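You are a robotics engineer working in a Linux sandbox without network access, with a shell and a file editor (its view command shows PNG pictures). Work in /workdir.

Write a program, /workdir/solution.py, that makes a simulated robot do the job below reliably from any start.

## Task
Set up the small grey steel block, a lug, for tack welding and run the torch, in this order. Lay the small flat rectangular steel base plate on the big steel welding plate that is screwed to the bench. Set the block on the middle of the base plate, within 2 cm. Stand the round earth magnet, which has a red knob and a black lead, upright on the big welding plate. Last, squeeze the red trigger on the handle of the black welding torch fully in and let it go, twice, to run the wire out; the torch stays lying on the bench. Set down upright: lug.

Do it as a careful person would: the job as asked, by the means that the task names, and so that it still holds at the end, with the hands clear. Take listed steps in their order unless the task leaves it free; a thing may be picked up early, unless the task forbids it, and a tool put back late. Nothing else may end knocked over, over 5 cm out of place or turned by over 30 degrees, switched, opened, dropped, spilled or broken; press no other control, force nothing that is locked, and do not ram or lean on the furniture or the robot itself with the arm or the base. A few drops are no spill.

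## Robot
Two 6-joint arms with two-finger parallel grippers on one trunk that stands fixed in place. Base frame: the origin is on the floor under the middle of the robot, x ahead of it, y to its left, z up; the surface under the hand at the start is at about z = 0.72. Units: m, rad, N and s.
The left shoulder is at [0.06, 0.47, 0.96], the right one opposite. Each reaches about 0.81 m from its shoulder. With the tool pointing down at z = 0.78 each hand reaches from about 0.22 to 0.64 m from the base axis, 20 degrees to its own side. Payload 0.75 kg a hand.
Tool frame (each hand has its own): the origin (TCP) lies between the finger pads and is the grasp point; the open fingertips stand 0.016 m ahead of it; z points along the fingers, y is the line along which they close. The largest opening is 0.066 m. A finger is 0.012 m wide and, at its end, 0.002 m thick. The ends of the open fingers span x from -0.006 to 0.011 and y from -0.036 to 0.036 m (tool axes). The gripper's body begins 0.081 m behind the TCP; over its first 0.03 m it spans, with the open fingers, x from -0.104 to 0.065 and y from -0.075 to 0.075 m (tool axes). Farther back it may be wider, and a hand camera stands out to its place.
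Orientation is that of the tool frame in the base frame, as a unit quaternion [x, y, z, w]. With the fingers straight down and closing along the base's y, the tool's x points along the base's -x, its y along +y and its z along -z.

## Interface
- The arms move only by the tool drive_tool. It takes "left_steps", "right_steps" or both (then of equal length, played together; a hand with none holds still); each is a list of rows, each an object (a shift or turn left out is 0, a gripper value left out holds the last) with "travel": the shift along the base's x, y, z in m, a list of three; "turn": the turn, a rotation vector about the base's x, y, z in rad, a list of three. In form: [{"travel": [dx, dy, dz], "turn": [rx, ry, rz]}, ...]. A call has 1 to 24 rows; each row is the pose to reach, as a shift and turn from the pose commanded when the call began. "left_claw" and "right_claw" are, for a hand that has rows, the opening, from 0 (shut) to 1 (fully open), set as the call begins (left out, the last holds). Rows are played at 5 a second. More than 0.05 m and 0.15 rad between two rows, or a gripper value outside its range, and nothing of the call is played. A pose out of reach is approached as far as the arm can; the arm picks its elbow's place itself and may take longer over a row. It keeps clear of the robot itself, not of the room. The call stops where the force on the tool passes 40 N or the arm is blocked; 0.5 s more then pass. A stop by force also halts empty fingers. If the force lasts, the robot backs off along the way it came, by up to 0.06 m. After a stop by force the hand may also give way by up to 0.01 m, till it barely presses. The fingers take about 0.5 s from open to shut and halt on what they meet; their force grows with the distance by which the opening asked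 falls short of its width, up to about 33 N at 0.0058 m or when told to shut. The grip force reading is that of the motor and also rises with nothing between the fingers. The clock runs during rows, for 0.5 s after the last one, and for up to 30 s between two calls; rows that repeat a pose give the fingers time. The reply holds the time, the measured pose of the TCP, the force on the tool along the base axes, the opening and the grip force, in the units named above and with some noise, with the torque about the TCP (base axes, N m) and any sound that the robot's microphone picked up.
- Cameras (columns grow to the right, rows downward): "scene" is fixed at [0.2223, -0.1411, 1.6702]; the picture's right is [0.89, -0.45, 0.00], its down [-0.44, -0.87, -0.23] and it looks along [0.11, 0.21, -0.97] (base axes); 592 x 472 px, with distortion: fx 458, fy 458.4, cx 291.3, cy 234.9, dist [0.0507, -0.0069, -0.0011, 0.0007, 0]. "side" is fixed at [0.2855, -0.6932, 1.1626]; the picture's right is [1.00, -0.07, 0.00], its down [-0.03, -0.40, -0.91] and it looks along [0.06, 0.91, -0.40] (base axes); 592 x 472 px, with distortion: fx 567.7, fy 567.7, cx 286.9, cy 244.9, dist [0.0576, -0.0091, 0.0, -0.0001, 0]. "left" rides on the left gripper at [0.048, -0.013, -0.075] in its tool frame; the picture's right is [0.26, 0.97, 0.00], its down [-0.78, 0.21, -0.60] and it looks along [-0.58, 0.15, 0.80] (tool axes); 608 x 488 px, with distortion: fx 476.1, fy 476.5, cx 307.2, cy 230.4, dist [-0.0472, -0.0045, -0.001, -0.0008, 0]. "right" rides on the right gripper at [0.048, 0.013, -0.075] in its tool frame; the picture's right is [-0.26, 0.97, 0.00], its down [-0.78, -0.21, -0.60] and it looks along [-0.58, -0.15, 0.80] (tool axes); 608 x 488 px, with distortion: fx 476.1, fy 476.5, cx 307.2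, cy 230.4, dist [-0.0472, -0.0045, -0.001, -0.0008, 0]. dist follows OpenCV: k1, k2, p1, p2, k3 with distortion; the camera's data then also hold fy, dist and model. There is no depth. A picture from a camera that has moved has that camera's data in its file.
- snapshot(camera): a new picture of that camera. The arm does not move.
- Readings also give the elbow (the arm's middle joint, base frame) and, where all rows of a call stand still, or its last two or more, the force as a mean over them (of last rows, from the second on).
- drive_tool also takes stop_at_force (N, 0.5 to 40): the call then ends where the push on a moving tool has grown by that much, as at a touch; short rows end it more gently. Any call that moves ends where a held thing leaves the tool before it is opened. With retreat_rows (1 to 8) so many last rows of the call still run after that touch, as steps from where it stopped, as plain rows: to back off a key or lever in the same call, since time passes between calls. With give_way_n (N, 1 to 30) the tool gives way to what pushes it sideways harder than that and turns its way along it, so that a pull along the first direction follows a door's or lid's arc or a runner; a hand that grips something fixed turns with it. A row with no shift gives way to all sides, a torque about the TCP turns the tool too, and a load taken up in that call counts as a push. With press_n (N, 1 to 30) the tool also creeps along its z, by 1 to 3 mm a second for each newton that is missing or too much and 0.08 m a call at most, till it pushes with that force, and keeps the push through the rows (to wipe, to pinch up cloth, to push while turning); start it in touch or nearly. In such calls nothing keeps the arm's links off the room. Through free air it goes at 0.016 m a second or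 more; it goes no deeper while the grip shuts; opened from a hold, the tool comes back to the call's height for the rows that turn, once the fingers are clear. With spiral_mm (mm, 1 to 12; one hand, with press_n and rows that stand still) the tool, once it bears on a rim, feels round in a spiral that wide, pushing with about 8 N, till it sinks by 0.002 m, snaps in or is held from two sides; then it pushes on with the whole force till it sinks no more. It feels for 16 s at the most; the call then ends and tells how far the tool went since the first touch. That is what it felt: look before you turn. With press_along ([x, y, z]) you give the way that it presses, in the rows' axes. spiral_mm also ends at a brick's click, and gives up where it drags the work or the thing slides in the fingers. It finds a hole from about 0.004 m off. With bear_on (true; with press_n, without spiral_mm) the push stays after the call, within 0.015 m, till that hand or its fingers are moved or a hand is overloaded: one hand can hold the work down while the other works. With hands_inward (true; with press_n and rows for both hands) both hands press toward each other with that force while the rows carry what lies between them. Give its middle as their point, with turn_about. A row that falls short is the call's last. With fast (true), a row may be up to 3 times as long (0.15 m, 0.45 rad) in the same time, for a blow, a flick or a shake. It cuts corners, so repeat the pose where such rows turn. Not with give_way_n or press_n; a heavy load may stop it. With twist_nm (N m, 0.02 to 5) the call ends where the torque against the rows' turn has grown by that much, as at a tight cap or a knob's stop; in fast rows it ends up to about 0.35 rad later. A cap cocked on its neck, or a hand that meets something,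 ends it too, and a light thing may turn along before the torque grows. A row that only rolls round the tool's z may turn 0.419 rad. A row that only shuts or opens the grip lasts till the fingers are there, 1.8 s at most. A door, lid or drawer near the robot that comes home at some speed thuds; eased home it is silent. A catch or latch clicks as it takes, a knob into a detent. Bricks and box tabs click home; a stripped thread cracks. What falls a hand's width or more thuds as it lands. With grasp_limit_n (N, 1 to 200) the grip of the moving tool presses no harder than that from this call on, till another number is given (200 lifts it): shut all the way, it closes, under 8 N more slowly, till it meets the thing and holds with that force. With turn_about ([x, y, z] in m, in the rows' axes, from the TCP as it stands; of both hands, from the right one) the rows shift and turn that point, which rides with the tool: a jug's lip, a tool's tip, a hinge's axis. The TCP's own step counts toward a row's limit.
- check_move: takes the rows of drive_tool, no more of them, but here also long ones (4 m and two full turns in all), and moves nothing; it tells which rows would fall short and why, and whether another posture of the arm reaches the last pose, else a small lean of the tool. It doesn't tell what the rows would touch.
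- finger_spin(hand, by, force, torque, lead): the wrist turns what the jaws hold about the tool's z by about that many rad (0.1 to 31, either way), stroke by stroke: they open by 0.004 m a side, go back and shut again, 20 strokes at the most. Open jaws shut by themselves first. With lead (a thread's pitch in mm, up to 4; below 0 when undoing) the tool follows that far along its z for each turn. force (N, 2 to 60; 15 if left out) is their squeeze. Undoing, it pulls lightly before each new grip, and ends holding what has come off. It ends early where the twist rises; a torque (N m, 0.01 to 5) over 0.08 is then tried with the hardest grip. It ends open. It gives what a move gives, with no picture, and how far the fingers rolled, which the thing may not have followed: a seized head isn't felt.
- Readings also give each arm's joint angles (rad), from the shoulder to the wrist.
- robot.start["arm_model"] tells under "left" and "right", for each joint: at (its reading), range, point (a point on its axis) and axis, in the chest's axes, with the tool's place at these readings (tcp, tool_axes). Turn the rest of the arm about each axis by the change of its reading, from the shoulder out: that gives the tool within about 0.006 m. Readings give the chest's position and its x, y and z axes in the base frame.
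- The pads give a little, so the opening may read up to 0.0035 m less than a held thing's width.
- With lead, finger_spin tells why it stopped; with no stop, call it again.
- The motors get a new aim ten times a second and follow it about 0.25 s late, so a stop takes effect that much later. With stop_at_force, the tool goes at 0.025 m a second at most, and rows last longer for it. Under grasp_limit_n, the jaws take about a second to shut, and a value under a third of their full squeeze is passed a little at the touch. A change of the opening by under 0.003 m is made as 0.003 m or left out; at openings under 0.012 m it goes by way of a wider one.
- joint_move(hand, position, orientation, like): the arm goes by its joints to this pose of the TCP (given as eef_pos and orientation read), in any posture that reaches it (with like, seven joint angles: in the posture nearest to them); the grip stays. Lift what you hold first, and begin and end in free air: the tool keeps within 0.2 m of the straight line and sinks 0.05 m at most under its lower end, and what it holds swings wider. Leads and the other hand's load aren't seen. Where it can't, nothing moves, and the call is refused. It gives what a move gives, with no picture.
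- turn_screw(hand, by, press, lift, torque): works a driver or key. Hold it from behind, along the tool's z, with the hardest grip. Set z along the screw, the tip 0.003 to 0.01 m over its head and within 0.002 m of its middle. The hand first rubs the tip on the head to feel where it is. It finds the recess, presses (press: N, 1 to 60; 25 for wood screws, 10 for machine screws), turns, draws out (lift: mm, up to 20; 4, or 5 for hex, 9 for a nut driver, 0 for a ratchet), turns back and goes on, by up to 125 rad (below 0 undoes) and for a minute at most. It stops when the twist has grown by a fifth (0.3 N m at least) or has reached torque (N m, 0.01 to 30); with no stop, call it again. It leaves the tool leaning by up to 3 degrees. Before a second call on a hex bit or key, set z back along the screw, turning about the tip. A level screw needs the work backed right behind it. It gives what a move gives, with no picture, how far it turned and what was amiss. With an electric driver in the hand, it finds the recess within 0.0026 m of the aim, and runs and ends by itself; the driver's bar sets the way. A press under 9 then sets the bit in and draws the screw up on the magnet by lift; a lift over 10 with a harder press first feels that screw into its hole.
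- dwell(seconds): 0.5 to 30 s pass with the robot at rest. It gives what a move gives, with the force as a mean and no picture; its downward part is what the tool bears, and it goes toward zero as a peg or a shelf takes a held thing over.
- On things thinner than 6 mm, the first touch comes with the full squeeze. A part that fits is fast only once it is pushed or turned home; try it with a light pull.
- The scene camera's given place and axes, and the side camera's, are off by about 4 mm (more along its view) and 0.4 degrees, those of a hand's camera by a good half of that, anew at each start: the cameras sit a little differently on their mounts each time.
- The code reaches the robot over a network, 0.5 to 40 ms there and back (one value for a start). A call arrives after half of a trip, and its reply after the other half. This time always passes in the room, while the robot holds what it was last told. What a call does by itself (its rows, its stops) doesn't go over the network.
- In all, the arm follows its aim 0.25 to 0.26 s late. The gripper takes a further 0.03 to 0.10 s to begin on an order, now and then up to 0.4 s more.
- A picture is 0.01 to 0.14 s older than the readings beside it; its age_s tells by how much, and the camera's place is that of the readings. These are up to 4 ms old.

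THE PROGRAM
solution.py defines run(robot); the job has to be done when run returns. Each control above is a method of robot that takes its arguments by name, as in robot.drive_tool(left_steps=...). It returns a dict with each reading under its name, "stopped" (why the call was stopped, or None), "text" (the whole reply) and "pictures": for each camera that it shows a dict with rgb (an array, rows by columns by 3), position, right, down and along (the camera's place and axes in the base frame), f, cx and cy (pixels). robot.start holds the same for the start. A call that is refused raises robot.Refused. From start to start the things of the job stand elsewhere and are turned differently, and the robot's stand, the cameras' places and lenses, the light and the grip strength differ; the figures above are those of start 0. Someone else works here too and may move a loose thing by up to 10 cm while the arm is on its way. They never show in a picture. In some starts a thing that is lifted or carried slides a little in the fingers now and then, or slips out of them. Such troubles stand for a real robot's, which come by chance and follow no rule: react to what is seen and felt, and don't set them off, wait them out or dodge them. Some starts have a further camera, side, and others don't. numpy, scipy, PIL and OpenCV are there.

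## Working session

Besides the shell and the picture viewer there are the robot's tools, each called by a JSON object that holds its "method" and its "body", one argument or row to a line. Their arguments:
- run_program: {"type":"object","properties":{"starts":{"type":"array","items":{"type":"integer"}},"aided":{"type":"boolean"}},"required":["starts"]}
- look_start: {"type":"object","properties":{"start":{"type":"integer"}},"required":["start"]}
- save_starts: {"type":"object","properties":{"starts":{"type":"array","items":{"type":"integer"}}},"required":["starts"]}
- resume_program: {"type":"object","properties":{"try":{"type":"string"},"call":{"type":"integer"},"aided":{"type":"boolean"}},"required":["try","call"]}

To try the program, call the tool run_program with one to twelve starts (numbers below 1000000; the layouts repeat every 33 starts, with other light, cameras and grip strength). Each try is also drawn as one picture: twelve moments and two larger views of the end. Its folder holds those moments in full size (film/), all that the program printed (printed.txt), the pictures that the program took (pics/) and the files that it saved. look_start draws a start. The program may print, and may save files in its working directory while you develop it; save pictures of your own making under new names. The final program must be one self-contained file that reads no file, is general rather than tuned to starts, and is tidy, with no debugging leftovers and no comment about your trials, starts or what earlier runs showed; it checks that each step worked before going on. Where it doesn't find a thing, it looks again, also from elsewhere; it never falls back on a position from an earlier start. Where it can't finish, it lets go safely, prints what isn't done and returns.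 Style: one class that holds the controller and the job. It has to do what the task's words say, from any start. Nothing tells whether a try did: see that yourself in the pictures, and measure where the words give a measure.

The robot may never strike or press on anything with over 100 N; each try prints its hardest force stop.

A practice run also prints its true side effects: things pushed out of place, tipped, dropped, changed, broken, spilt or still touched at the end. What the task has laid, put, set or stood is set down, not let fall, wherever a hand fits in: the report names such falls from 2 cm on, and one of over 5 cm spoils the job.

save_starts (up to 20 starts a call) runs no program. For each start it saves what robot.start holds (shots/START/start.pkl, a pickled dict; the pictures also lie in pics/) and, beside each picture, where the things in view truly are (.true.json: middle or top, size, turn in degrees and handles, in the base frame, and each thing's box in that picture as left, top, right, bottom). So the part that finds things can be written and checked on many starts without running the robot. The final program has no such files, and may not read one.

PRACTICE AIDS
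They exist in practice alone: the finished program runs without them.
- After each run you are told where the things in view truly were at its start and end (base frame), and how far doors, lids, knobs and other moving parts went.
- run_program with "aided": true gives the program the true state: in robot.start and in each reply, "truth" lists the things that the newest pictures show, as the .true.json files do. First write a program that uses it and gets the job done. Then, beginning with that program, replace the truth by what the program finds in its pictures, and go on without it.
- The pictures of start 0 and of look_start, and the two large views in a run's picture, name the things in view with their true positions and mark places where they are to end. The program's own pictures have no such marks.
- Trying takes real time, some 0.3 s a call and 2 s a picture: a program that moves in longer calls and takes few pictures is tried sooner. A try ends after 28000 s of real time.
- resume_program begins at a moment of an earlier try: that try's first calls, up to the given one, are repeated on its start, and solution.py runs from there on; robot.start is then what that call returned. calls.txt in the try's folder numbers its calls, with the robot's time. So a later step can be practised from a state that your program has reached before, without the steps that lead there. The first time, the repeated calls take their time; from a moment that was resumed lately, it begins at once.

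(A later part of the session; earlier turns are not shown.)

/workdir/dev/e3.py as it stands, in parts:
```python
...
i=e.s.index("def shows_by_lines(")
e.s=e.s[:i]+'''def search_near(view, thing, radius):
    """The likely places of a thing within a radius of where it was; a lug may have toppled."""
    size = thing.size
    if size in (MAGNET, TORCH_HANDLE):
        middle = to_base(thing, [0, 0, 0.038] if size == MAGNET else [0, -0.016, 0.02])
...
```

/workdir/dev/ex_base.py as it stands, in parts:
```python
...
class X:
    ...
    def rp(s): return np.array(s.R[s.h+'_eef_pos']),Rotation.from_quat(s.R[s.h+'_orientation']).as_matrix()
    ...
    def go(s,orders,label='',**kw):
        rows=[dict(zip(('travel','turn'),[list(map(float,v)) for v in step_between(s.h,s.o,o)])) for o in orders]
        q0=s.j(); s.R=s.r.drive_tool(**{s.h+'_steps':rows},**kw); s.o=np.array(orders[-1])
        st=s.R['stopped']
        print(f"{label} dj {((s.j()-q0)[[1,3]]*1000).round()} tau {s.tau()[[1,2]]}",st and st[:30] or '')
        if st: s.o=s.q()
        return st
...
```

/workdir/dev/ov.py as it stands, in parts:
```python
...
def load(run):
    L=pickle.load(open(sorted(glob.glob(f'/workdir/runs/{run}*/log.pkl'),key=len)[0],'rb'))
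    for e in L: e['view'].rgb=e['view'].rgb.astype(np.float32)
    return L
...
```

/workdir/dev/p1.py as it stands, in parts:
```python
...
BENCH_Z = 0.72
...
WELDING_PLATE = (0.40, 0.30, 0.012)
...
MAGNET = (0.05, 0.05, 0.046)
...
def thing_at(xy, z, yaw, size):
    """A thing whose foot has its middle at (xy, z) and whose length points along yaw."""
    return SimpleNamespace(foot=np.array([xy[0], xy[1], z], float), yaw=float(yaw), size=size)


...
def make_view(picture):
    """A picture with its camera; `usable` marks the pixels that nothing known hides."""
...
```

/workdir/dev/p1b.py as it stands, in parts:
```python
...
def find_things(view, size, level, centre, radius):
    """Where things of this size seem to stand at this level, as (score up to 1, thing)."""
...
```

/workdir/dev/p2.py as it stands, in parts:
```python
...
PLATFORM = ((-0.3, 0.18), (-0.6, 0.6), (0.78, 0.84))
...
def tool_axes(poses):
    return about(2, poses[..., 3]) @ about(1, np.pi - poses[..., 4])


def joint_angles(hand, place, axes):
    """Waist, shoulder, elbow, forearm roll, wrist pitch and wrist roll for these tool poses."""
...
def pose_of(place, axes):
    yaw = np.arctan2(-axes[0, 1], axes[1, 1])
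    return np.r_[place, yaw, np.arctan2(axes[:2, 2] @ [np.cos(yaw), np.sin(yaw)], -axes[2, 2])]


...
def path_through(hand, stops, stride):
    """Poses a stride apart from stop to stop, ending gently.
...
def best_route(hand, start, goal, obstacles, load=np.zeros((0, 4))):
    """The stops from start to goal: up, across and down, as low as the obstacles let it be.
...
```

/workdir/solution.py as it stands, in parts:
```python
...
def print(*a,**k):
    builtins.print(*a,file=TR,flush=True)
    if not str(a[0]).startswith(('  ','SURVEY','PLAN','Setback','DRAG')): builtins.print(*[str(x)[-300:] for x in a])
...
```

View /workdir/view/a.png

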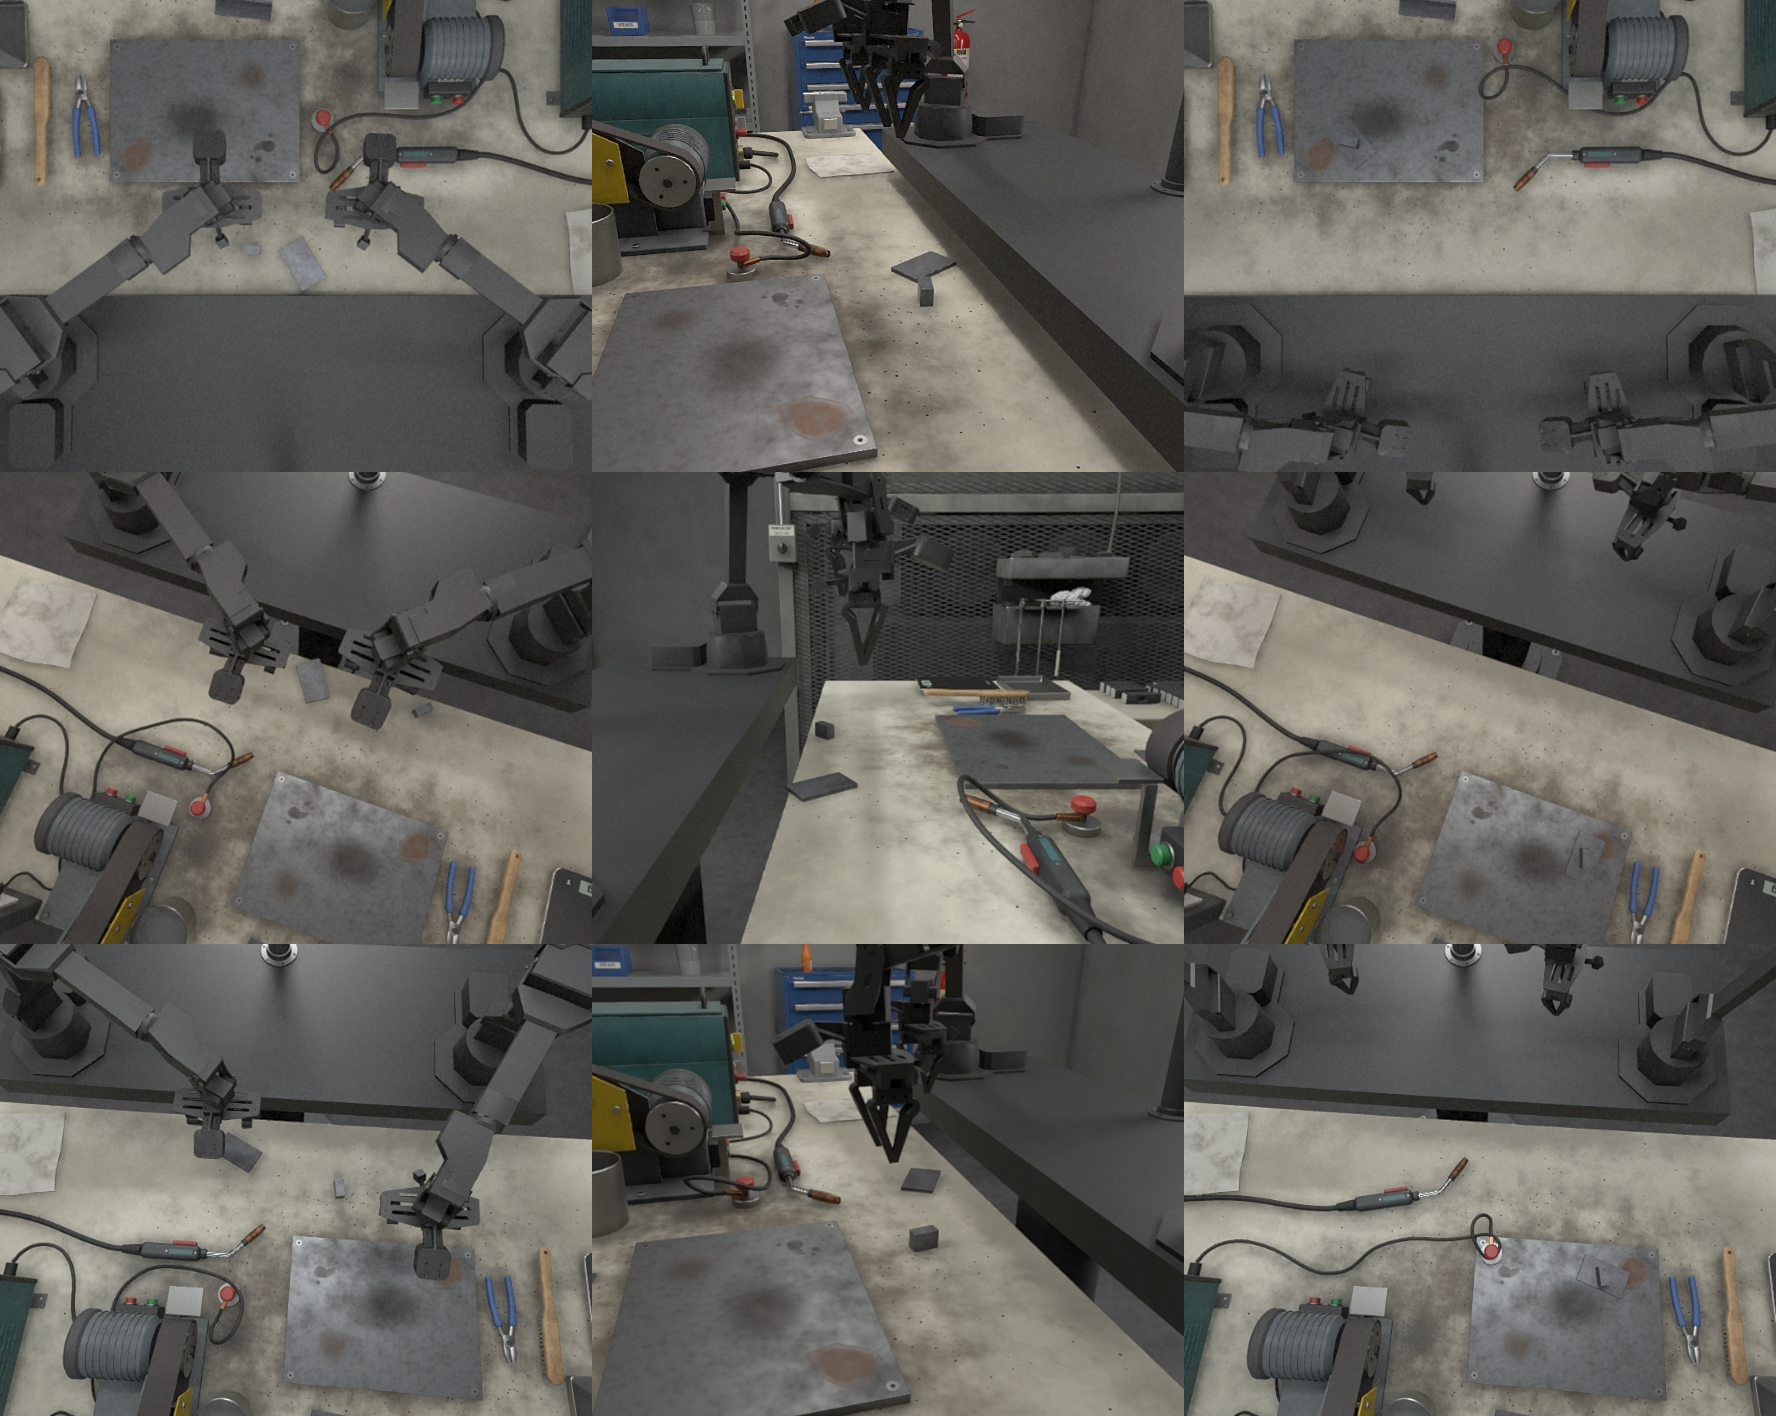

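```bash
cd /workdir/dev; cat ex_base.py; echo ----; cat ex3.py; sed -n 80,92p ../runs/022_start53/calls.txt | cut -c1-200; python tr.py 022_start14 195 345 | head -90
```

```text
np.set_printoptions(suppress=True, precision=1, linewidth=200)
class X:
    def __init__(s,robot,hand):
        s.r,s.h,s.R=robot,hand,robot.start; s.o=s.q(); s.o0=s.o.copy()
    def rp(s): return np.array(s.R[s.h+'_eef_pos']),Rotation.from_quat(s.R[s.h+'_orientation']).as_matrix()
    def q(s): return joint_angles(s.h,*s.rp())
    def j(s): return np.array(s.R[s.h+'_joint angles'])
    def tau(s):
        q=s.q(); J=np.array([np.r_[step_between(s.h,q,q+d)] for d in np.eye(6)*1e-6])/1e-6
        return -J@np.r_[s.R[s.h+'_contact_force'],s.R[s.h+'_ft_torque']]
    def go(s,orders,label='',**kw):
        rows=[dict(zip(('travel','turn'),[list(map(float,v)) for v in step_between(s.h,s.o,o)])) for o in orders]
        q0=s.j(); s.R=s.r.drive_tool(**{s.h+'_steps':rows},**kw); s.o=np.array(orders[-1])
        st=s.R['stopped']
        print(f"{label} dj {((s.j()-q0)[[1,3]]*1000).round()} tau {s.tau()[[1,2]]}",st and st[:30] or '')
        if st: s.o=s.q()
        return st
    def step(s,d,n=1,rest=1,label='',**kw):
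        D=np.zeros(6); D[[1,2,4]]=d
        return s.go([s.o+D*min(k+1,n)/n for k in range(n+rest)],label,**kw)
----
def run(robot):
    x=X(robot,'left'); h='left'
    for k in range(6):
        p=pose_of(*tool_pose(h,x.o)); d=SHOULDER[h]-p[:3]; d[2]=0; d/=np.linalg.norm(d)
        P=p+np.linspace(0,1,9)[1:,None]*np.r_[d*0.015,0,0]
        Q=joint_angles(h,P[:,:3],tool_axes(P))
        if k==0 or st: 
            lead=np.array([0,-0.03,0.006,0,0,0]); Q=Q+lead; 
        x.go(list(Q)+[Q[-1]],'slide'); st=x.R['stopped']
        print('    F',x.R['left_contact_force'],x.R['left_eef_pos'],'e',round(x.q()[2],2))
        if k==0: pass
    for k in range(7): x.step((-0.015,0,0),label='sh up')
80 258.0 s drive_tool
81 260.6 s drive_tool
82 260.6 s snapshot
83 260.8 s snapshot
84 271.7 s drive_tool
85 274.2 s drive_tool
86 279.8 s drive_tool
87 280.9 s drive_tool
88 280.9 s snapshot
89 286.5 s drive_tool
90 287.4 s drive_tool
91 287.4 s snapshot
92 297.2 s drive_tool
196 r 530,-94,812 40,20 d-4,-5,-14 F-0,1,6 e1.00 w66
#197 sight (593,-41,720) 0.0 -> (589,-116,720) -0.0 share 1.00 tilt [0.6 1.2 0. ] rise 3.6
201 r 0,-210,970 103,0 d4,6,14 F-2,13,0 e1.91 w66
203 l 502,366,861 350,-10 d-5,0,-10 F3,-1,6 e1.22 w66
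#204 sight (525,365,732) 67.5 -> (530,350,732) 73.0 share 0.78 tilt [0.2 0.2 0. ] rise -1.5
#205 sight (531,346,740) 9.4 -> (530,348,740) 9.0 share 0.24 tilt [ 1.2 1.5 -0. ] rise 2.3
PLAN earth magnet right cost 8.7 turn 0 lean 40 goal (370,10,720) 10.0
207 l 0,210,970 -103,0 d8,-3,9 F-2,-13,2 e1.94 w66
208 r 516,-116,812 -0,40 d-5,-4,-12 F-10,-12,6 e1.33 w66
#209 sight (589,-116,720) -0.0 -> (593,-121,720) -0.0 share 0.94 tilt [0.1 1.4 0. ] rise 3.6
211 r 571,-121,790 -0,40 d1,-1,-1 F3,3,5 e1.09 w66
#212 sight (593,-121,720) -0.0 -> (593,-118,720) -0.0 share 0.91 tilt [1. 2. 0.] rise 2.0
214 r 578,-119,781 -0,40 d-3,1,-5 F-5,-3,4 e1.05 w66
215 r 578,-119,781 -0,40 d2,2,2 F-4,-2,-6 e1.03 w66
216 r 578,-119,781 -0,40 d4,0,3 F2,2,3 e1.03 w66
218 r 591,-119,766 -0,40 d-4,-2,-2 F1,3,4 e1.00 w66
219 r 591,-119,766 -0,40 d-2,-0,-2 F4,4,4 e0.98 w66
#220 sight (593,-118,720) -0.0 -> (593,-118,720) -0.0 share 0.90 tilt [1.2 1.5 0. ] rise 0.9
222 r 594,-119,763 -0,40 d-0,-0,1 F-5,-4,5 e0.95 w66
#223 fingers 0.0 w 37.4 grip 32.9 at (593,-117,763) 0.5 39.9
PLAN slide right [-159.7 6. 0. 0. 0. ]
225 r 434,-111,764 0,40 d4,-0,4 F11,14,-15 e1.54 w37
226 r 437,-112,768 1,41 d4,-2,3 F10,15,-14 e1.54 w37
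#227 fingers 1.0 w 66.1 grip 0.0 at (441,-112,774) 0.9 41.4
228 r 402,-113,820 1,41 d7,3,8 F8,13,-9 e1.62 w66
229 r 0,-210,970 103,0 d2,1,9 F-2,14,0 e1.93 w66
232 l 501,368,861 350,-10 d-8,1,-9 F3,-0,5 e1.25 w66
#233 sight (525,365,732) 67.5 -> (530,350,732) 73.0 share 0.83 tilt [0.3 0.1 0. ] rise -1.8
#234 sight (530,349,740) 9.0 -> (530,349,740) 8.9 share 0.34 tilt [ 1.4 1.4 -0. ] rise 2.5
PLAN earth magnet right cost 5.7 turn 190 lean -20 goal (280,40,720) 90.0
236 l 0,210,970 -103,0 d6,2,9 F-2,-12,-0 e1.95 w66
237 r 428,-117,848 190,-20 d-5,-2,-10 F-9,-10,2 e1.41 w66
#238 sight (438,-114,720) 0.0 -> (444,-123,720) 0.0 share 1.00 tilt [-0. -0.2 0. ] rise 1.9
239 r 427,-126,793 190,-20 d0,-2,-1 F1,4,6 e1.48 w66
#240 sight (444,-123,720) 0.0 -> (446,-123,720) -0.0 share 1.00 tilt [ 0.3 -0.6 -0. ] rise 1.4
241 r 433,-126,782 190,-20 d-0,1,2 F-10,-11,4 e1.46 w66
242 r 440,-125,763 190,-20 d-1,2,2 F-10,-9,7 e1.43 w66
#243 sight (446,-123,720) -0.0 -> (446,-123,720) 0.0 share 1.00 tilt [ 0. -0.7 0. ] rise 1.3
244 r 442,-124,759 190,-20 d1,1,2 F-4,-3,7 e1.42 w66
#245 fingers 0.0 w 31.1 grip 32.9 at (444,-123,760) -170.3 -20.7
246 r 444,-124,789 -170,-21 d-2,-3,-8 F-0,0,-14 e1.42 w31 T
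247 r 444,-124,806 -170,-21 d0,1,0 F5,5,-12 e1.41 w31
251 r 281,35,804 280,-20 d2,-6,-5 F-1,-8,3 e1.24 w31
252 r 281,35,785 280,-20 d3,0,4 F0,-5,5 e1.22 w31
254 r 281,35,767 280,-20 d2,4,12 F4,-3,10 e1.22 w31 T
255 r 281,35,762 -80,-20 d2,5,16 F2,-5,16 e1.22 w31 T
256 r 281,35,757 -80,-20 d3,8,21 F2,-4,17 e1.21 w31 T
257 r 281,35,752 -80,-20 d2,10,26 F2,-2,20 e1.21 w31 T
258 r 281,35,754 -80,-20 d2,11,25 F2,0,11 e1.20 w31 T
#259 fingers 1.0 w 66.1 grip 0.0 at (283,45,779) -80.2 -22.6
260 r 287,23,835 -80,-23 d-2,6,6 F10,17,-8 e1.27 w66
262 r 0,-210,970 103,0 d2,2,10 F-1,14,3 e1.90 w66
265 l 501,368,861 350,-10 d-5,-0,-9 F3,-0,5 e1.23 w66
#266 sight (525,365,732) 67.5 -> (530,350,732) 72.9 share 0.79 tilt [0.3 0.2 0. ] rise -1.4
#267 sight (530,349,740) 8.9 -> (530,348,740) 9.0 share 0.60 tilt [ 1.3 1.7 -0. ] rise 2.8
PLAN earth magnet left cost 0.4 turn 280 lean 20 goal (507,166,732) 0.0
269 l 279,-8,834 280,20 d1,3,-2 F-2,7,3 e1.41 w66
#270 sight (287,-56,720) 0.0 -> (290,-64,720) 0.0 share 0.85 tilt [2.1 0.8 0. ] rise -3.0
271 l 288,-54,796 280,20 d1,2,-5 F-5,11,3 e1.16 w66
#272 sight (290,-64,720) 0.0 -> (289,-63,720) 0.0 share 0.82 tilt [ 2.7 -0.4 0. ] rise -2.6
273 l 288,-58,785 280,20 d1,-0,-2 F-4,10,4 e1.14 w66
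275 l 290,-65,766 280,20 d0,-1,2 F-1,0,5 e1.10 w66
#276 sight (289,-63,720) 0.0 -> (290,-63,720) 0.0 share 0.89 tilt [ 3.2 -0.9 0.1] rise -3.0
277 l 290,-66,762 280,20 d0,3,-0 F-2,4,5 e1.11 w66
#278 fingers 0.0 w 31.1 grip 33.4 at (290,-62,761) -79.6 19.9
280 l 291,-63,790 -80,20 d0,-2,-2 F1,-2,-8 e1.09 w31 T
281 l 291,-63,804 -80,20 d-0,4,-1 F1,-1,-1 e1.12 w31
286 l 507,164,804 280,20 d-8,-12,3 F-2,-3,-3 e1.23 w31
287 l 507,164,800 280,20 d0,-2,-1 F-0,-4,1 e1.21 w31
289 l 507,164,782 280,20 d-2,2,1 F3,-7,1 e1.23 w31 T
290 l 507,164,777 -80,20 d-3,2,2 F-14,3,4 e1.24 w31 T
291 l 507,164,772 -80,20 d-0,2,7 F-17,3,7 e1.23 w31 T
292 l 507,164,774 -80,20 d2,2,5 F3,-5,2 e1.22 w31 T
#293 fingers 1.0 w 66.1 grip 0.2 at (511,170,778) -79.7 19.9
294 l 507,191,835 -80,20 d7,6,9 F15,-6,-7 e1.25 w66
296 l 0,210,970 -103,0 d7,-2,10 F-2,-12,1 e1.93 w66
299 l 501,368,861 350,-10 d-10,1,-12 F5,-1,6 e1.25 w66
#300 sight (523,366,732) 67.5 -> (529,350,732) 73.0 share 0.82 tilt [ 0.4 0.1 -0. ] rise -1.5
#301 sight (532,348,740) 9.0 -> (530,349,740) 8.9 share 0.23 tilt [ 1.6 1.4 -0. ] rise 2.7
306 l 504,135,860 120,-20 d2,1,-5 F1,-0,4 e1.11 w66
#307 sight (509,125,732) 0.0 -> (511,117,732) 0.0 share 1.00 tilt [1.9 0.9 0. ] rise -3.2
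308 l 502,132,805 120,-20 d-2,1,-0 F4,-2,6 e1.23 w66
#309 sight (511,117,732) 0.0 -> (512,119,732) 0.0 share 1.00 tilt [1.8 0.9 0. ] rise -4.2
310 l 506,131,794 120,-20 d0,3,-1 F4,-2,6 e1.22 w66
311 l 506,131,794 120,-20 d-2,-3,-0 F5,-3,3 e1.21 w66
312 l 506,131,794 120,-20 d2,1,-0 F8,-6,2 e1.21 w66
#313 sight (512,119,732) 0.0 -> (512,119,732) 0.0 share 0.95 tilt [1.6 0.7 0. ] rise -4.2
314 l 506,131,794 120,-20 d4,-3,6 F-5,3,-7 e1.19 w66
315 l 506,131,794 120,-20 d-3,1,-4 F5,-3,4 e1.22 w66
316 l 506,131,794 120,-20 d-0,0,-0 F-5,2,1 e1.21 w66
```

```bash
cd /workdir/dev; cat p1.py p1b.py
```

```text
"""Set up a lug for tack welding and run the torch, with a two-armed robot.

The scene camera gives the rough places of things; the hand cameras guide every grasp.
A hand's pose is written (x, y, z, yaw, lean): yaw turns the hand about the vertical, and
lean tips the fingers forward about the line along which they close.
"""
import itertools
from types import SimpleNamespace

import cv2
import numpy as np
from scipy.spatial.transform import Rotation

BENCH_Z = 0.72
UP = np.array([0.0, 0.0, 1.0])

# Sizes of the things (length, width, height).
WELDING_PLATE = (0.40, 0.30, 0.012)
BASE_PLATE = (0.10, 0.06, 0.008)
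LUG = (0.04, 0.02, 0.03)
LUG_FALLEN = ((0.04, 0.03, 0.02), (0.03, 0.02, 0.04))   # on its side, and on its end
LUGS = (LUG, *LUG_FALLEN)
MAGNET = (0.05, 0.05, 0.046)
TORCH_HANDLE = (0.055, 0.042, 0.03)   # the part of the handle that bears the trigger
PLATE_Z = BENCH_Z + WELDING_PLATE[2]

# The gripper, in the tool frame.
OPENING = 0.066
FINGER_OUTLINE = np.array([[0.0165, 0.0481, -0.020], [0.0091, 0.0331, 0.016],
                           [-0.0013, 0.0330, 0.016], [-0.0133, 0.0361, -0.020]])
FINGER_ROOT = np.array([[0.027, 0.063, -0.05], [0.027, 0.037, -0.05], [-0.024, 0.037, -0.05]])


# ---------------------------------------------------------------- geometry

def about(axis, angle):
    """Rotation matrices about the x (0), y (1) or z (2) axis; angle may be an array."""
    angle = np.asarray(angle, float)
    i, j = (axis + 1) % 3, (axis + 2) % 3
    out = np.zeros(angle.shape + (3, 3))
    out[..., axis, axis] = 1
    out[..., i, i] = out[..., j, j] = np.cos(angle)
    out[..., j, i] = np.sin(angle)
    out[..., i, j] = -np.sin(angle)
    return out


def rotation(vector):
    return Rotation.from_rotvec(vector).as_matrix()


def wrap(angle, period=2 * np.pi):
    return (angle + period / 2) % period - period / 2


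def thing_at(xy, z, yaw, size):
    """A thing whose foot has its middle at (xy, z) and whose length points along yaw."""
    return SimpleNamespace(foot=np.array([xy[0], xy[1], z], float), yaw=float(yaw), size=size)


def to_base(thing, points):
    return np.asarray(points, float) @ about(2, thing.yaw).T + thing.foot


def to_local(thing, points):
    return (np.asarray(points, float) - thing.foot) @ about(2, thing.yaw)


def corners(xs, ys, zs):
    return np.array([[x, y, z] for x in xs for y in ys for z in zs], float)


def nearest_first(points, near):
    return points[np.linalg.norm(points - near, axis=1).argsort()]


def top_face(size):
    return corners((-size[0] / 2, size[0] / 2), (-size[1] / 2, size[1] / 2), (size[2],))


def circles(*rings):
    """Points on level circles, each given as (radius, height)."""
    angle = np.linspace(0, 2 * np.pi, 36, endpoint=False)
    return np.vstack([np.c_[r * np.cos(angle), r * np.sin(angle), np.full(36, z)]
                      for r, z in rings])


def on_steel(thing):
    return thing.foot[2] > BENCH_Z + 0.006


def shows_by_lines(thing):
    """A lug that stands on steel has that steel's tint, and shows only by its edges."""
    return on_steel(thing) and thing.size in LUGS


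def coloured_parts(thing):
    """The convex, evenly coloured parts by which a thing is seen: (colour, points)."""
    size = thing.size
    if size == MAGNET:
        return [("red", circles((0.016, 0.032), (0.016, 0.042), (0.012, 0.046)))]
    if size == TORCH_HANDLE:
        return [("red", corners((-0.026, 0.026), (-0.0207, -0.0143), (0.012, 0.020))),
                ("teal", corners((-0.022, 0.028), (0.0, 0.010), (0.030,)))]
    top = top_face(size)
    if shows_by_lines(thing):
        return [("lines", top), ("lines", np.vstack([top, top * [1, 1, 0]]))]
    return [("any" if on_steel(thing) else "steel", top)]


# ---------------------------------------------------------------- pictures

def make_view(picture):
    """A picture with its camera; `usable` marks the pixels that nothing known hides."""
    axes = np.array([picture["right"], picture["down"], picture["along"]], float).T
    rgb = np.asarray(picture["rgb"], np.float32)
    usable = np.zeros(rgb.shape[:2], np.uint8)
    usable[3:-3, 3:-3] = 1
    matrix = np.array([[picture["f"], 0, picture["cx"]],
                       [0, picture.get("fy", picture["f"]), picture["cy"]], [0, 0, 1]], float)
    return SimpleNamespace(rgb=rgb, usable=usable, matrix=matrix,
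                           dist=np.array(picture.get("dist", [0] * 5), float),
                           pos=np.array(picture["position"], float),
                           rot=Rotation.from_matrix(axes).as_matrix())


def project(view, points):
    """Pixels of points; those behind the camera land far outside the picture."""
    local = (np.asarray(points, float) - view.pos) @ view.rot
    depth = np.maximum(local[..., 2], 0.002)
    x, y = local[..., 0] / depth, local[..., 1] / depth
    k1, k2, p1, p2, k3 = view.dist
    r2 = x * x + y * y
    near = np.minimum(r2, 1.5)
    gain = 1 + near * (k1 + near * (k2 + near * k3))
    inside = r2 < 1.5
    xd = x * gain + inside * (2 * p1 * x * y + p2 * (r2 + 2 * x * x))
    yd = y * gain + inside * (p1 * (r2 + 2 * y * y) + 2 * p2 * x * y)
    pixels = np.stack([xd, yd], -1) * np.diag(view.matrix)[:2] + view.matrix[:2, 2]
    return np.where(local[..., 2:] > 0.002, pixels, pixels + 1e4 * (np.abs(pixels) < 1e3))


def rays(view, pixels):
    """The directions in which these pixels look."""
    flat = cv2.undistortPoints(np.asarray(pixels, float).reshape(-1, 1, 2), view.matrix, view.dist)
    return np.c_[flat.reshape(-1, 2), np.ones(len(flat))] @ view.rot.T


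def on_level(view, pixels, z):
    """The points at height z that these pixels show."""
    ways = rays(view, pixels)
    return view.pos + ways * ((z - view.pos[2]) / np.minimum(ways[:, 2:], -1e-3))


def sample(image, pixels):
    pixels = np.asarray(pixels, np.float32)
    return cv2.remap(image, pixels[..., 0], pixels[..., 1], cv2.INTER_LINEAR,
                     borderMode=cv2.BORDER_CONSTANT)


def hide(view, points, margin):
    """Mark the convex hull of these points as hidden, and `margin` pixels round it."""
    ahead = (points - view.pos) @ view.rot[:, 2] > 0.004
    if ahead.sum() >= 3:
        pixels = np.clip(project(view, points[ahead]), -8000, 8000)
        hull = cv2.convexHull(pixels.round().astype(np.int32))
        cv2.fillConvexPoly(view.usable, hull, 0)
        cv2.polylines(view.usable, [hull], True, 0, 2 * margin + 1)


def tint(view, colour):
    """How strongly each pixel has this colour, whatever the brightness of the light.

    Steel is more violet than the bench, and the small parts more so than the welding plate.
    """
    r, g, b = np.log(cv2.GaussianBlur(view.rgb, (0, 0), 1.0) + 6).transpose(2, 0, 1)
    if colour == "steel":
        return b + 0.5 * r - 1.5 * g
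    if colour == "red":
        return r - g - np.maximum(g - b, 0) * 1.3
    return np.minimum(g, b) - r


def edge_image(view, colour):
    """An image that is higher on a part of this colour than round it, with unbiased edges."""
    r, g, b = cv2.GaussianBlur(view.rgb, (0, 0), 1.0).transpose(2, 0, 1)
    if colour == "steel":
        ratio = (b + 6) / ((r + g) / 2 + 6)
        bench = np.percentile(ratio[(g > np.median(g)) & (r < 1.25 * g)], 30)
        return b - bench * (r + g) / 2
    if colour == "red":
        return r - 1.6 * g + 0.5 * b
    if colour == "teal":
        return (g + b) / 2 - r
    if colour == "lines":
        return 100 * np.log((r + g + b) / 3 + 20)
    return -(r + g + b) / 3


def outline(view, points, closed=True):
    """Points along the outline of a convex part (or an open line), and their outward normals."""
    pixels = project(view, points)
    if closed:
        order = cv2.convexHull(pixels.astype(np.float32), returnPoints=False).ravel()
        pairs = zip(order, np.roll(order, -1))
    else:
        pairs = zip(range(len(points) - 1), range(1, len(points)))
    along, normals = [], []
    for i, j in pairs:
        side = pixels[j] - pixels[i]
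        length = np.linalg.norm(side) + 1e-9
        normal = np.array([side[1], -side[0]]) / length
        normal *= np.sign(normal @ (pixels[i] - pixels.mean(0)))
        count = int(np.clip(length / 3, 1, 60))
        end = min(0.5, 4 / length)
        along += [points[i] + (points[j] - points[i]) * t for t in np.linspace(end, 1 - end, count)]
        normals += [normal] * count
    return np.array(along), np.array(normals)


def moved_view(view, pivot, change):
    """The view with its camera shifted by change[:3] and turned about pivot by change[3:]."""
    turn = rotation(change[3:])
    return SimpleNamespace(**{**vars(view), "rot": turn @ view.rot,
                              "pos": pivot + change[:3] + turn @ (view.pos - pivot)})


def find_edges(view, image, pixels, normals, reach, either_way):
    """For each outline pixel: the distance along its normal to the best edge, and its strength."""
    steps = np.arange(-reach - 1, reach + 1.01, 0.5)
    line = pixels[:, None] + steps[:, None] * normals[:, None]
    tangent = normals[:, None, ::-1] * [1, -1]
    profile = sum(sample(image, line + k * tangent) for k in (-2, 0, 2)) / 3
    free = sample(view.usable, line) > 0
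    fall = (profile[:, :-4] - profile[:, 4:]) * (free[:, :-4] & free[:, 4:])
    fall, steps = np.abs(fall) if either_way else fall, steps[2:-2]
    best = (fall * (1 - 0.3 * (steps / reach) ** 2))[:, 1:-1].argmax(1) + 1
    before, peak, after = (fall[np.arange(len(best)), best + k] for k in (-1, 0, 1))
    fine = np.clip(0.5 * (before - after) / np.minimum(before - 2 * peak + after, -1e-6), -1, 1)
    return steps[best] + 0.5 * fine, peak, free[:, len(steps) // 2 + 2]


def fit_camera(view, parts, pivot, spread, reaches, closed=True):
    """Move the camera until the outlines of parts (colour, points) lie on edges of the picture.

    `spread` is the expected size of each of the six changes, `reaches` the search distances
    in pixels. Returns the change, and the share of the unhidden outline that lies on an edge.
    """
    images = {colour: edge_image(view, colour) for colour, _ in parts}
    change, share = np.zeros(6), 0.0
    for reach in reaches:
        now = moved_view(view, pivot, change)
        found = []
        for colour, shape in parts:
            points, normals = outline(now, shape, closed)
            pixels = project(now, points)
            offset, strength, seen = find_edges(view, images[colour], pixels, normals, reach,
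                                                colour in ("any", "lines"))
            if seen.sum() >= 4:
                weight = np.clip(strength / max(np.percentile(strength[seen], 60), 1.0), 0, 1) ** 2
                clear = np.minimum(strength / 10, 1) if colour == "lines" else np.ones(len(seen))
                goal = pixels + offset[:, None] * normals
                found.append(np.c_[points, normals, goal, weight, clear][seen])
        if not found:
            return change, 0.0
        points, normals, goal, rest = np.split(np.vstack(found), [3, 5, 7], axis=1)
        weight, clear = rest.T

        def misses(trial):
            return ((project(moved_view(view, pivot, trial), points) - goal) * normals).sum(1)

        for width in np.array([0.6, 0.4, 0.25, 0.25]) * reach:
            miss = misses(change)
            slope = np.stack([misses(change + step) - miss for step in np.eye(6) * 1e-5], 1) / 1e-5
            trust = weight / (1 + (miss / width) ** 2) ** 2 * min(1, 30 / len(miss)) / width
            normal = slope.T * trust @ slope + np.diag(1 / spread ** 2)
            change = change - np.linalg.solve(normal, slope.T * trust @ miss + change / spread ** 2)
        share = np.mean((np.abs(misses(change)) < 1.5) & (weight > 0.08)) * clear.mean()
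    return change, share


def sharpness(view):
    """How sharp a line runs through each pixel, up to 1; soft shadows do not count."""
    light = np.log(cv2.GaussianBlur(view.rgb.mean(2), (0, 0), 1.0) + 20)
    slope = np.hypot(*np.gradient(light - cv2.GaussianBlur(light, (0, 0), 3.0)))
    return np.minimum(slope / 0.012, 1)


def find_rectangles(view, like, radius, step, turns):
    """Places round a steel box, at its level, where its top may be, as (score, thing).

    The score, up to 1, tells how well the steel's tint falls across all four sides,
    or, for a lug on steel, how well sharp lines run along them.
    """
    size, centre = like.size, to_base(like, [0, 0, like.size[2]])
    if shows_by_lines(like):
        image, band, taps = sharpness(view) / 0.35, 3, ((-3, -0.5), (0, 1), (3, -0.5))
    else:
        image = tint(view, "steel") / (0.035 if on_steel(like) else 0.1)
        band = max(3, round(min(0.28 * size[1], 0.014) / step)) | 1
        taps = ((-(band + 1) / 2, 1), ((band + 1) / 2, -1))
    half = int((radius + 0.7 * size[0]) / step)
    axis = np.arange(-half, half + 1) * step
    grid = np.stack([*np.meshgrid(axis, axis), np.zeros((len(axis),) * 2)], -1)
    pixels = project(view, grid + centre)
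    free = sample(np.float32(view.usable & (view.rgb.mean(2) > 16)), pixels)
    flat = np.dstack([sample(image, pixels) * free, free])
    long, short = size[0] / 2 / step, size[1] / 2 / step
    found = []
    for yaw in turns:
        warp = cv2.getRotationMatrix2D((half, half), np.degrees(yaw), 1)
        turned = cv2.warpAffine(flat, warp, flat.shape[:2])
        sides = []
        for dim, (away, length) in enumerate([(short, long), (long, short)]):
            box = (int(1.7 * length) | 1, band)
            strip = cv2.blur(turned, box[::-1] if dim else box, borderType=cv2.BORDER_CONSTANT)
            mean = np.where(strip[..., 1] > 0.3, strip[..., 0] / (strip[..., 1] + 1e-6), np.nan)
            sides += [sum(weight * np.roll(mean, sign * round(away + offset), dim)
                          for offset, weight in taps) for sign in (-1, 1)]
        sides = np.clip(sides, -1, 0.9 + 0.1 * np.tanh(sides))
        seen = np.isfinite(sides).sum(0)
        score = (np.nan_to_num(sides).sum(0) / (0.5 * seen + 2)
                 + np.nan_to_num(sides, nan=1).min(0) * seen / 4) / 2
        score[(seen < 3) | (np.hypot(grid[..., 0], grid[..., 1]) > radius)] = 0
        peaks = (score == cv2.dilate(score, np.ones((9, 9)))) & (score > 0.25)
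        for row, column in np.argwhere(peaks):
            xy = centre + about(2, yaw) @ grid[row, column]
            found.append((float(score[row, column]), thing_at(xy, like.foot[2], yaw, size)))
    return found


def red_outlines(view):
    """The pixels round each red patch."""
    mask = ((tint(view, "red") > 0.5) & (view.usable > 0)).astype(np.uint8)
    contours = cv2.findContours(mask, cv2.RETR_EXTERNAL, cv2.CHAIN_APPROX_NONE)[0]
    return [contour[:, 0] for contour in contours if len(contour) >= 8]


def red_patches(view, z):
    """The red patches, taken as lying at height z, as things of their apparent size."""
    patches = []
    for pixels in red_outlines(view):
        centre, (a, b), angle = cv2.minAreaRect(np.float32(on_level(view, pixels, z)[:, :2] * 1000))
        patches.append(thing_at(np.array(centre) / 1000, z, np.radians(angle + 90 * (a < b)),
                                (max(a, b) / 1000, min(a, b) / 1000, 0)))
    return patches


def fit_thing(view, thing, pivot, spread, reaches):
    """Refine a thing's place. What tilt and height it seems to have is the camera's error.

    Returns the thing, that error (a turn about pivot and a rise), and the outline's share.
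    """
    parts = [(colour, to_base(thing, points)) for colour, points in coloured_parts(thing)]
    change, share = fit_camera(view, parts, pivot, np.array(spread), reaches)
    turn = rotation(change[3:])
    swing = np.arctan2(turn[1, 0] - turn[0, 1], turn[0, 0] + turn[1, 1])
    xy = pivot + about(2, -swing) @ (thing.foot - pivot - change[:3] * [1, 1, 0])
    fitted = thing_at(xy, thing.foot[2], thing.yaw - swing, thing.size)
    return fitted, about(2, -swing) @ turn, change[2], share


def likeliest(found, least):
    """Of pairs (score, thing), the thing with the best score; None if that is too low."""
    score, thing = max(found, key=lambda pair: pair[0], default=(0, None))
    return thing if score > least else None


def find_welding_plate(view):
    """The welding plate, with its y pointing away from the robot; None if it is not seen."""
    like = thing_at((0.55, 0), BENCH_Z, 0, WELDING_PLATE)
    plate = likeliest(find_rectangles(view, like, 0.6, 0.006, np.radians(np.arange(0, 180, 3))), 0.5)
    if plate is not None:
        spread = (0.02, 0.02, 0.005, 0.003, 0.003, 0.1)
        plate = fit_thing(view, plate, plate.foot, spread, (6, 4, 2.5))[0]
        plate.yaw += np.pi * (to_local(plate, np.zeros(3))[1] > 0)
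    return plate


def find_things(view, size, level, centre, radius):
    """Where things of this size seem to stand at this level, as (score up to 1, thing)."""
    if size == MAGNET:
        return [(1.15 - np.linalg.norm(np.subtract(patch.size[:2], (0.035, 0.032))) / 0.04,
                 thing_at(patch.foot, level, 0, size))
                for patch in red_patches(view, level + 0.038)]
    if size != TORCH_HANDLE:
        step, turn = (0.003, 7.5) if size == BASE_PLATE else (0.002, 15)
        return find_rectangles(view, thing_at(centre, level, 0, size), radius, step,
                               np.radians(np.arange(0, 180, turn)))
    found, teal = [], tint(view, "teal")
    for patch, flip in itertools.product(red_patches(view, level + 0.018), (0, np.pi)):
        torch = thing_at(patch.foot, level, patch.yaw + flip, size)
        torch.foot = to_base(torch, [0, 0.018, 0])
        label = to_base(torch, corners((-0.012, 0, 0.012), (0.001, 0.005, 0.009), (0.03,)))
        labelled = min(sample(teal, project(view, label[None])).mean() / 0.12, 1)
        misfit = np.linalg.norm(np.subtract(patch.size[:2], (0.05, 0.008))) / 0.06
        found.append((0.2 + labelled - misfit, torch))
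    return found


def search_near(view, thing, radius):
    """The likely places of a thing within a radius of where it was; a lug may have toppled."""
    size = thing.size
    if size in (MAGNET, TORCH_HANDLE):
        middle = to_base(thing, [0, 0, 0.038] if size == MAGNET else [0, -0.016, 0.02])
        found = []
        for pixels in red_outlines(view):
            ray = rays(view, cv2.minAreaRect(pixels)[0])[0]
            foot = thing.foot + view.pos + ray * (ray @ (middle - view.pos)) / (ray @ ray) - middle
            if np.linalg.norm(foot - thing.foot) < radius:
                found.append((cv2.contourArea(pixels), thing_at(foot, foot[2], thing.yaw, size)))
        return [likeliest(found, 0)]
    sizes, swing = ((BASE_PLATE,), 16) if size == BASE_PLATE else (LUGS, 88)
    turns = thing.yaw + np.radians(np.arange(-swing, swing + 1, 4))
    found = [pair for other in sizes for pair in find_rectangles(
        view, thing_at(thing.foot, thing.foot[2], 0, other), radius, 0.001, turns)]
    if shows_by_lines(thing):
        return [box for _, box in sorted(found, key=lambda pair: -pair[0])[:10]]
    return [likeliest([(score - 0.15 * (box.size != size), box) for score, box in found],
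                      0.42 if on_steel(thing) else 0.25)]


def closer_look(view, thing, pivot, radius):
    """The thing as a hand's camera shows it, with that camera's tilt and rise; None if not there."""
    by_lines = shows_by_lines(thing)
    radius = max(radius, 0.012 * by_lines, 0.025 * (thing.size == MAGNET))
    spread = (0.01, 0.01, 0.006, 0.03, 0.03, 0.001 if thing.size == MAGNET else 0.1)
    fits = []
    for guess in filter(None, search_near(view, thing, radius) if radius else [thing]):
        seen, turn, rise, share = fit_thing(view, guess, pivot, spread,
                                            (10, 5, 3) if by_lines else (24, 12, 6, 3))
        rise -= seen.foot[2] - thing.foot[2]
        seen.foot[2] = thing.foot[2]
        fits.append((share - 0.05 * (seen.size != thing.size), (seen, turn, rise)))
    return likeliest(fits, 0.47)
```

```bash
cd /workdir/dev; cat > ex4.py <<'EOF'
def run(robot):
    x=X(robot,'right'); h='right'
    start=pose_of(*x.rp()); goal=np.r_[0.566,-0.117,0.798,np.radians([10,50])]
    import pickle
    L=pickle.load(open('/workdir/runs/022_start53/log.pkl','rb')) if False else None
    W=thing_at((0.66,0.19),BENCH_Z,0,WELDING_PLATE)
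    stops=best_route(h,start,goal,[(thing_at((0,0),0,0,None),PLATFORM)])
    print(np.array(stops)*[1000,1000,1000,57.3,57.3])
    P=path_through(h,[start,*stops],0.03); Q=joint_angles(h,P[:,:3],tool_axes(P))
    n=len(Q); cuts=[0]+list(range(n-10,n+1,1))
    for a,b in zip(cuts,cuts[1:]):
        for k in range(a,b,20): x.go(list(Q[k:min(b,k+20)])+[Q[min(b,k+20)-1]],'go')
        v=make_view(robot.snapshot(camera='scene')['pictures']['scene'])
        s=robot.snapshot(camera='side')['pictures']['side']['rgb']
        cv2.imwrite(f'step{b:02d}.png',np.hstack([v.rgb.astype(np.uint8),s])[...,::-1])
        print(b,np.array(x.R['right_eef_pos'])*1000,[(t.foot[:2]*1000).round() for sc,t in find_things(v,MAGNET,BENCH_Z,None,None) if sc>.7])
EOF
cat p1.py p1b.py p2.py ex_base.py ex4.py > ../solution.py
```

```text
(no output)
```

{"method": "resume_program", "body": {
  "try": "022_start53",
  "call": 85
}}

```text
start 53: the program ran to its end; ended at 288 s after 33 calls; force stops 0; side effects: none; picture: runs/023_start53/film.png
truly, at the start (base frame, m): steel base plate middle [0.28, 0.037, 0.724], turned 33.0 degrees; welding plate top [0.65, 0.24, 0.732], turned -90.0 degrees; steel lug middle [0.266, 0.302, 0.735], turned -46.0 degrees; steel base plate top top [0.28, 0.037, 0.728], turned 33.0 degrees; earth magnet middle [0.64, -0.105, 0.743], turned 175.0 degrees; torch trigger middle [0.544, -0.207, 0.735], slid to -0.0 (shut 0.0, open 0.005); welding torch middle [0.535, -0.186, 0.735], turned -90.0 degrees; earth lead middle [0.583, -0.306, 0.749]; bench grinder start button middle [0.672, -0.249, 0.765], slid to -0.0 (shut 0.0, open 0.005); drive wheel middle [0.75, -0.165, 0.85], turned to 0.0 degrees (shut 0.0, open 360.0); bench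 grinder stop button middle [0.672, -0.293, 0.765], slid to -0.0 (shut 0.0, open 0.005)
truly, at the end (base frame, m): steel base plate middle [0.598, 0.345, 0.736], turned -4.0 degrees; welding plate top [0.65, 0.24, 0.732], turned -90.0 degrees; steel lug middle [0.598, 0.343, 0.755], turned -163.0 degrees; steel base plate top top [0.598, 0.345, 0.74], turned -4.0 degrees; earth magnet middle [0.64, -0.105, 0.743], turned 175.0 degrees; torch trigger middle [0.544, -0.207, 0.735], slid to -0.0 (shut 0.0, open 0.005); welding torch middle [0.535, -0.186, 0.735], turned -90.0 degrees; bench grinder start button middle [0.672, -0.249, 0.765], slid to -0.0 (shut 0.0, open 0.005); earth lead middle [0.583, -0.306, 0.749]; drive wheel middle [0.75, -0.165, 0.85], turned to 0.0 degrees (shut 0.0, open 360.0); bench grinder stop button middle [0.672, -0.293, 0.765], slid to -0.0 (shut 0.0, open 0.005); quench pot middle [0.885, -0.075, 0.773], turned -90.0 degrees; angle iron offcut middle [0.875, 0.15, 0.735], turned -96.0 degrees; bench belt grinder cord middle [0.882, -0.373, 0.737]
truly, parts that move: torch trigger slides from 0 (shut) to 5 (open) mm: -0 at the start, -0 to -0 on the way, -0 at the end; bench grinder start button slides from 0 (shut) to 5 (open) mm: -0 at the start, -0 to -0 on the way, -0 at the end; drive wheel turns from 0 (shut) to 360 (open) degrees: 0 at the start, 0 to 0 on the way, 0 at the end; bench grinder stop button slides from 0 (shut) to 5 (open) mm: -0 at the start, -0 to -0 on the way, -0 at the end; bench scale tare button slides from 0 (shut) to 2 (open) mm: -0 at the start, -0 to -0 on the way, -0 at the end
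[[   2.2 -212.3  978.1  103.4    0.3]
 [ 566.  -117.   798.    10.    50. ]
 [ 566.  -117.   798.    10.    50. ]]
go dj [ 604. -241.] tau [-0.1 -4.4] 
13 [279.9 -38.  867.7] [array([ 646., -102.])]
go dj [ 57. -35.] tau [ 0.3 -3.9] 
14 [314.4 -36.9 858.2] [array([ 646., -102.])]
go dj [ 58. -45.] tau [ 0.8 -3.6] 
15 [350.1 -39.5 849.3] [array([ 647., -103.])]
go dj [ 58. -37.] tau [ 0.2 -4.1] 
16 [386.5 -45.4 839.1] [array([ 646., -102.])]
go dj [ 59. -52.] tau [ 0.6 -3.8] 
17 [421.9 -52.2 831. ] [array([ 646., -102.])]
go dj [ 61. -51.] tau [ 1.5 -3.1] 
18 [457.5 -64.3 820.3] [array([ 646., -102.])]
go dj [ 59. -52.] tau [ 1.8 -2.9] 
19 [493.2 -79.6 811.4] [array([ 647., -103.])]
go dj [ 63. -56.] tau [ 1.2 -3. ] 
20 [526.3 -96.6 801.8] [array([ 646., -102.])]
go dj [ 61. -58.] tau [ 1.6 -3. ] 
21 [ 559.  -117.6  791.6] [array([ 646., -102.])]
go dj [ 0. -3.] tau [ 1.4 -3. ] 
22 [ 559.1 -117.6  791.5] [array([ 646., -102.])]
go dj [0. 0.] tau [ 1.6 -2.6] 
23 [ 559.4 -117.5  791.7] [array([ 646., -102.])]
```

```bash
cd /workdir/runs/023_start53; python -c "
import cv2,numpy as np
ims=[cv2.imread(f'step{k}.png') for k in (18,20,23)]
im=np.vstack([np.hstack([cv2.resize(i[150:450,50:350],None,fx=1.6,fy=1.6),cv2.resize(i[172:472,592+250:592+592],None,fx=1.6,fy=1.6)]) for i in ims]); cv2.imwrite('/workdir/view/a.png',(255*(im/255.)**.7).astype(np.uint8))"
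```

```text
(no output)
```

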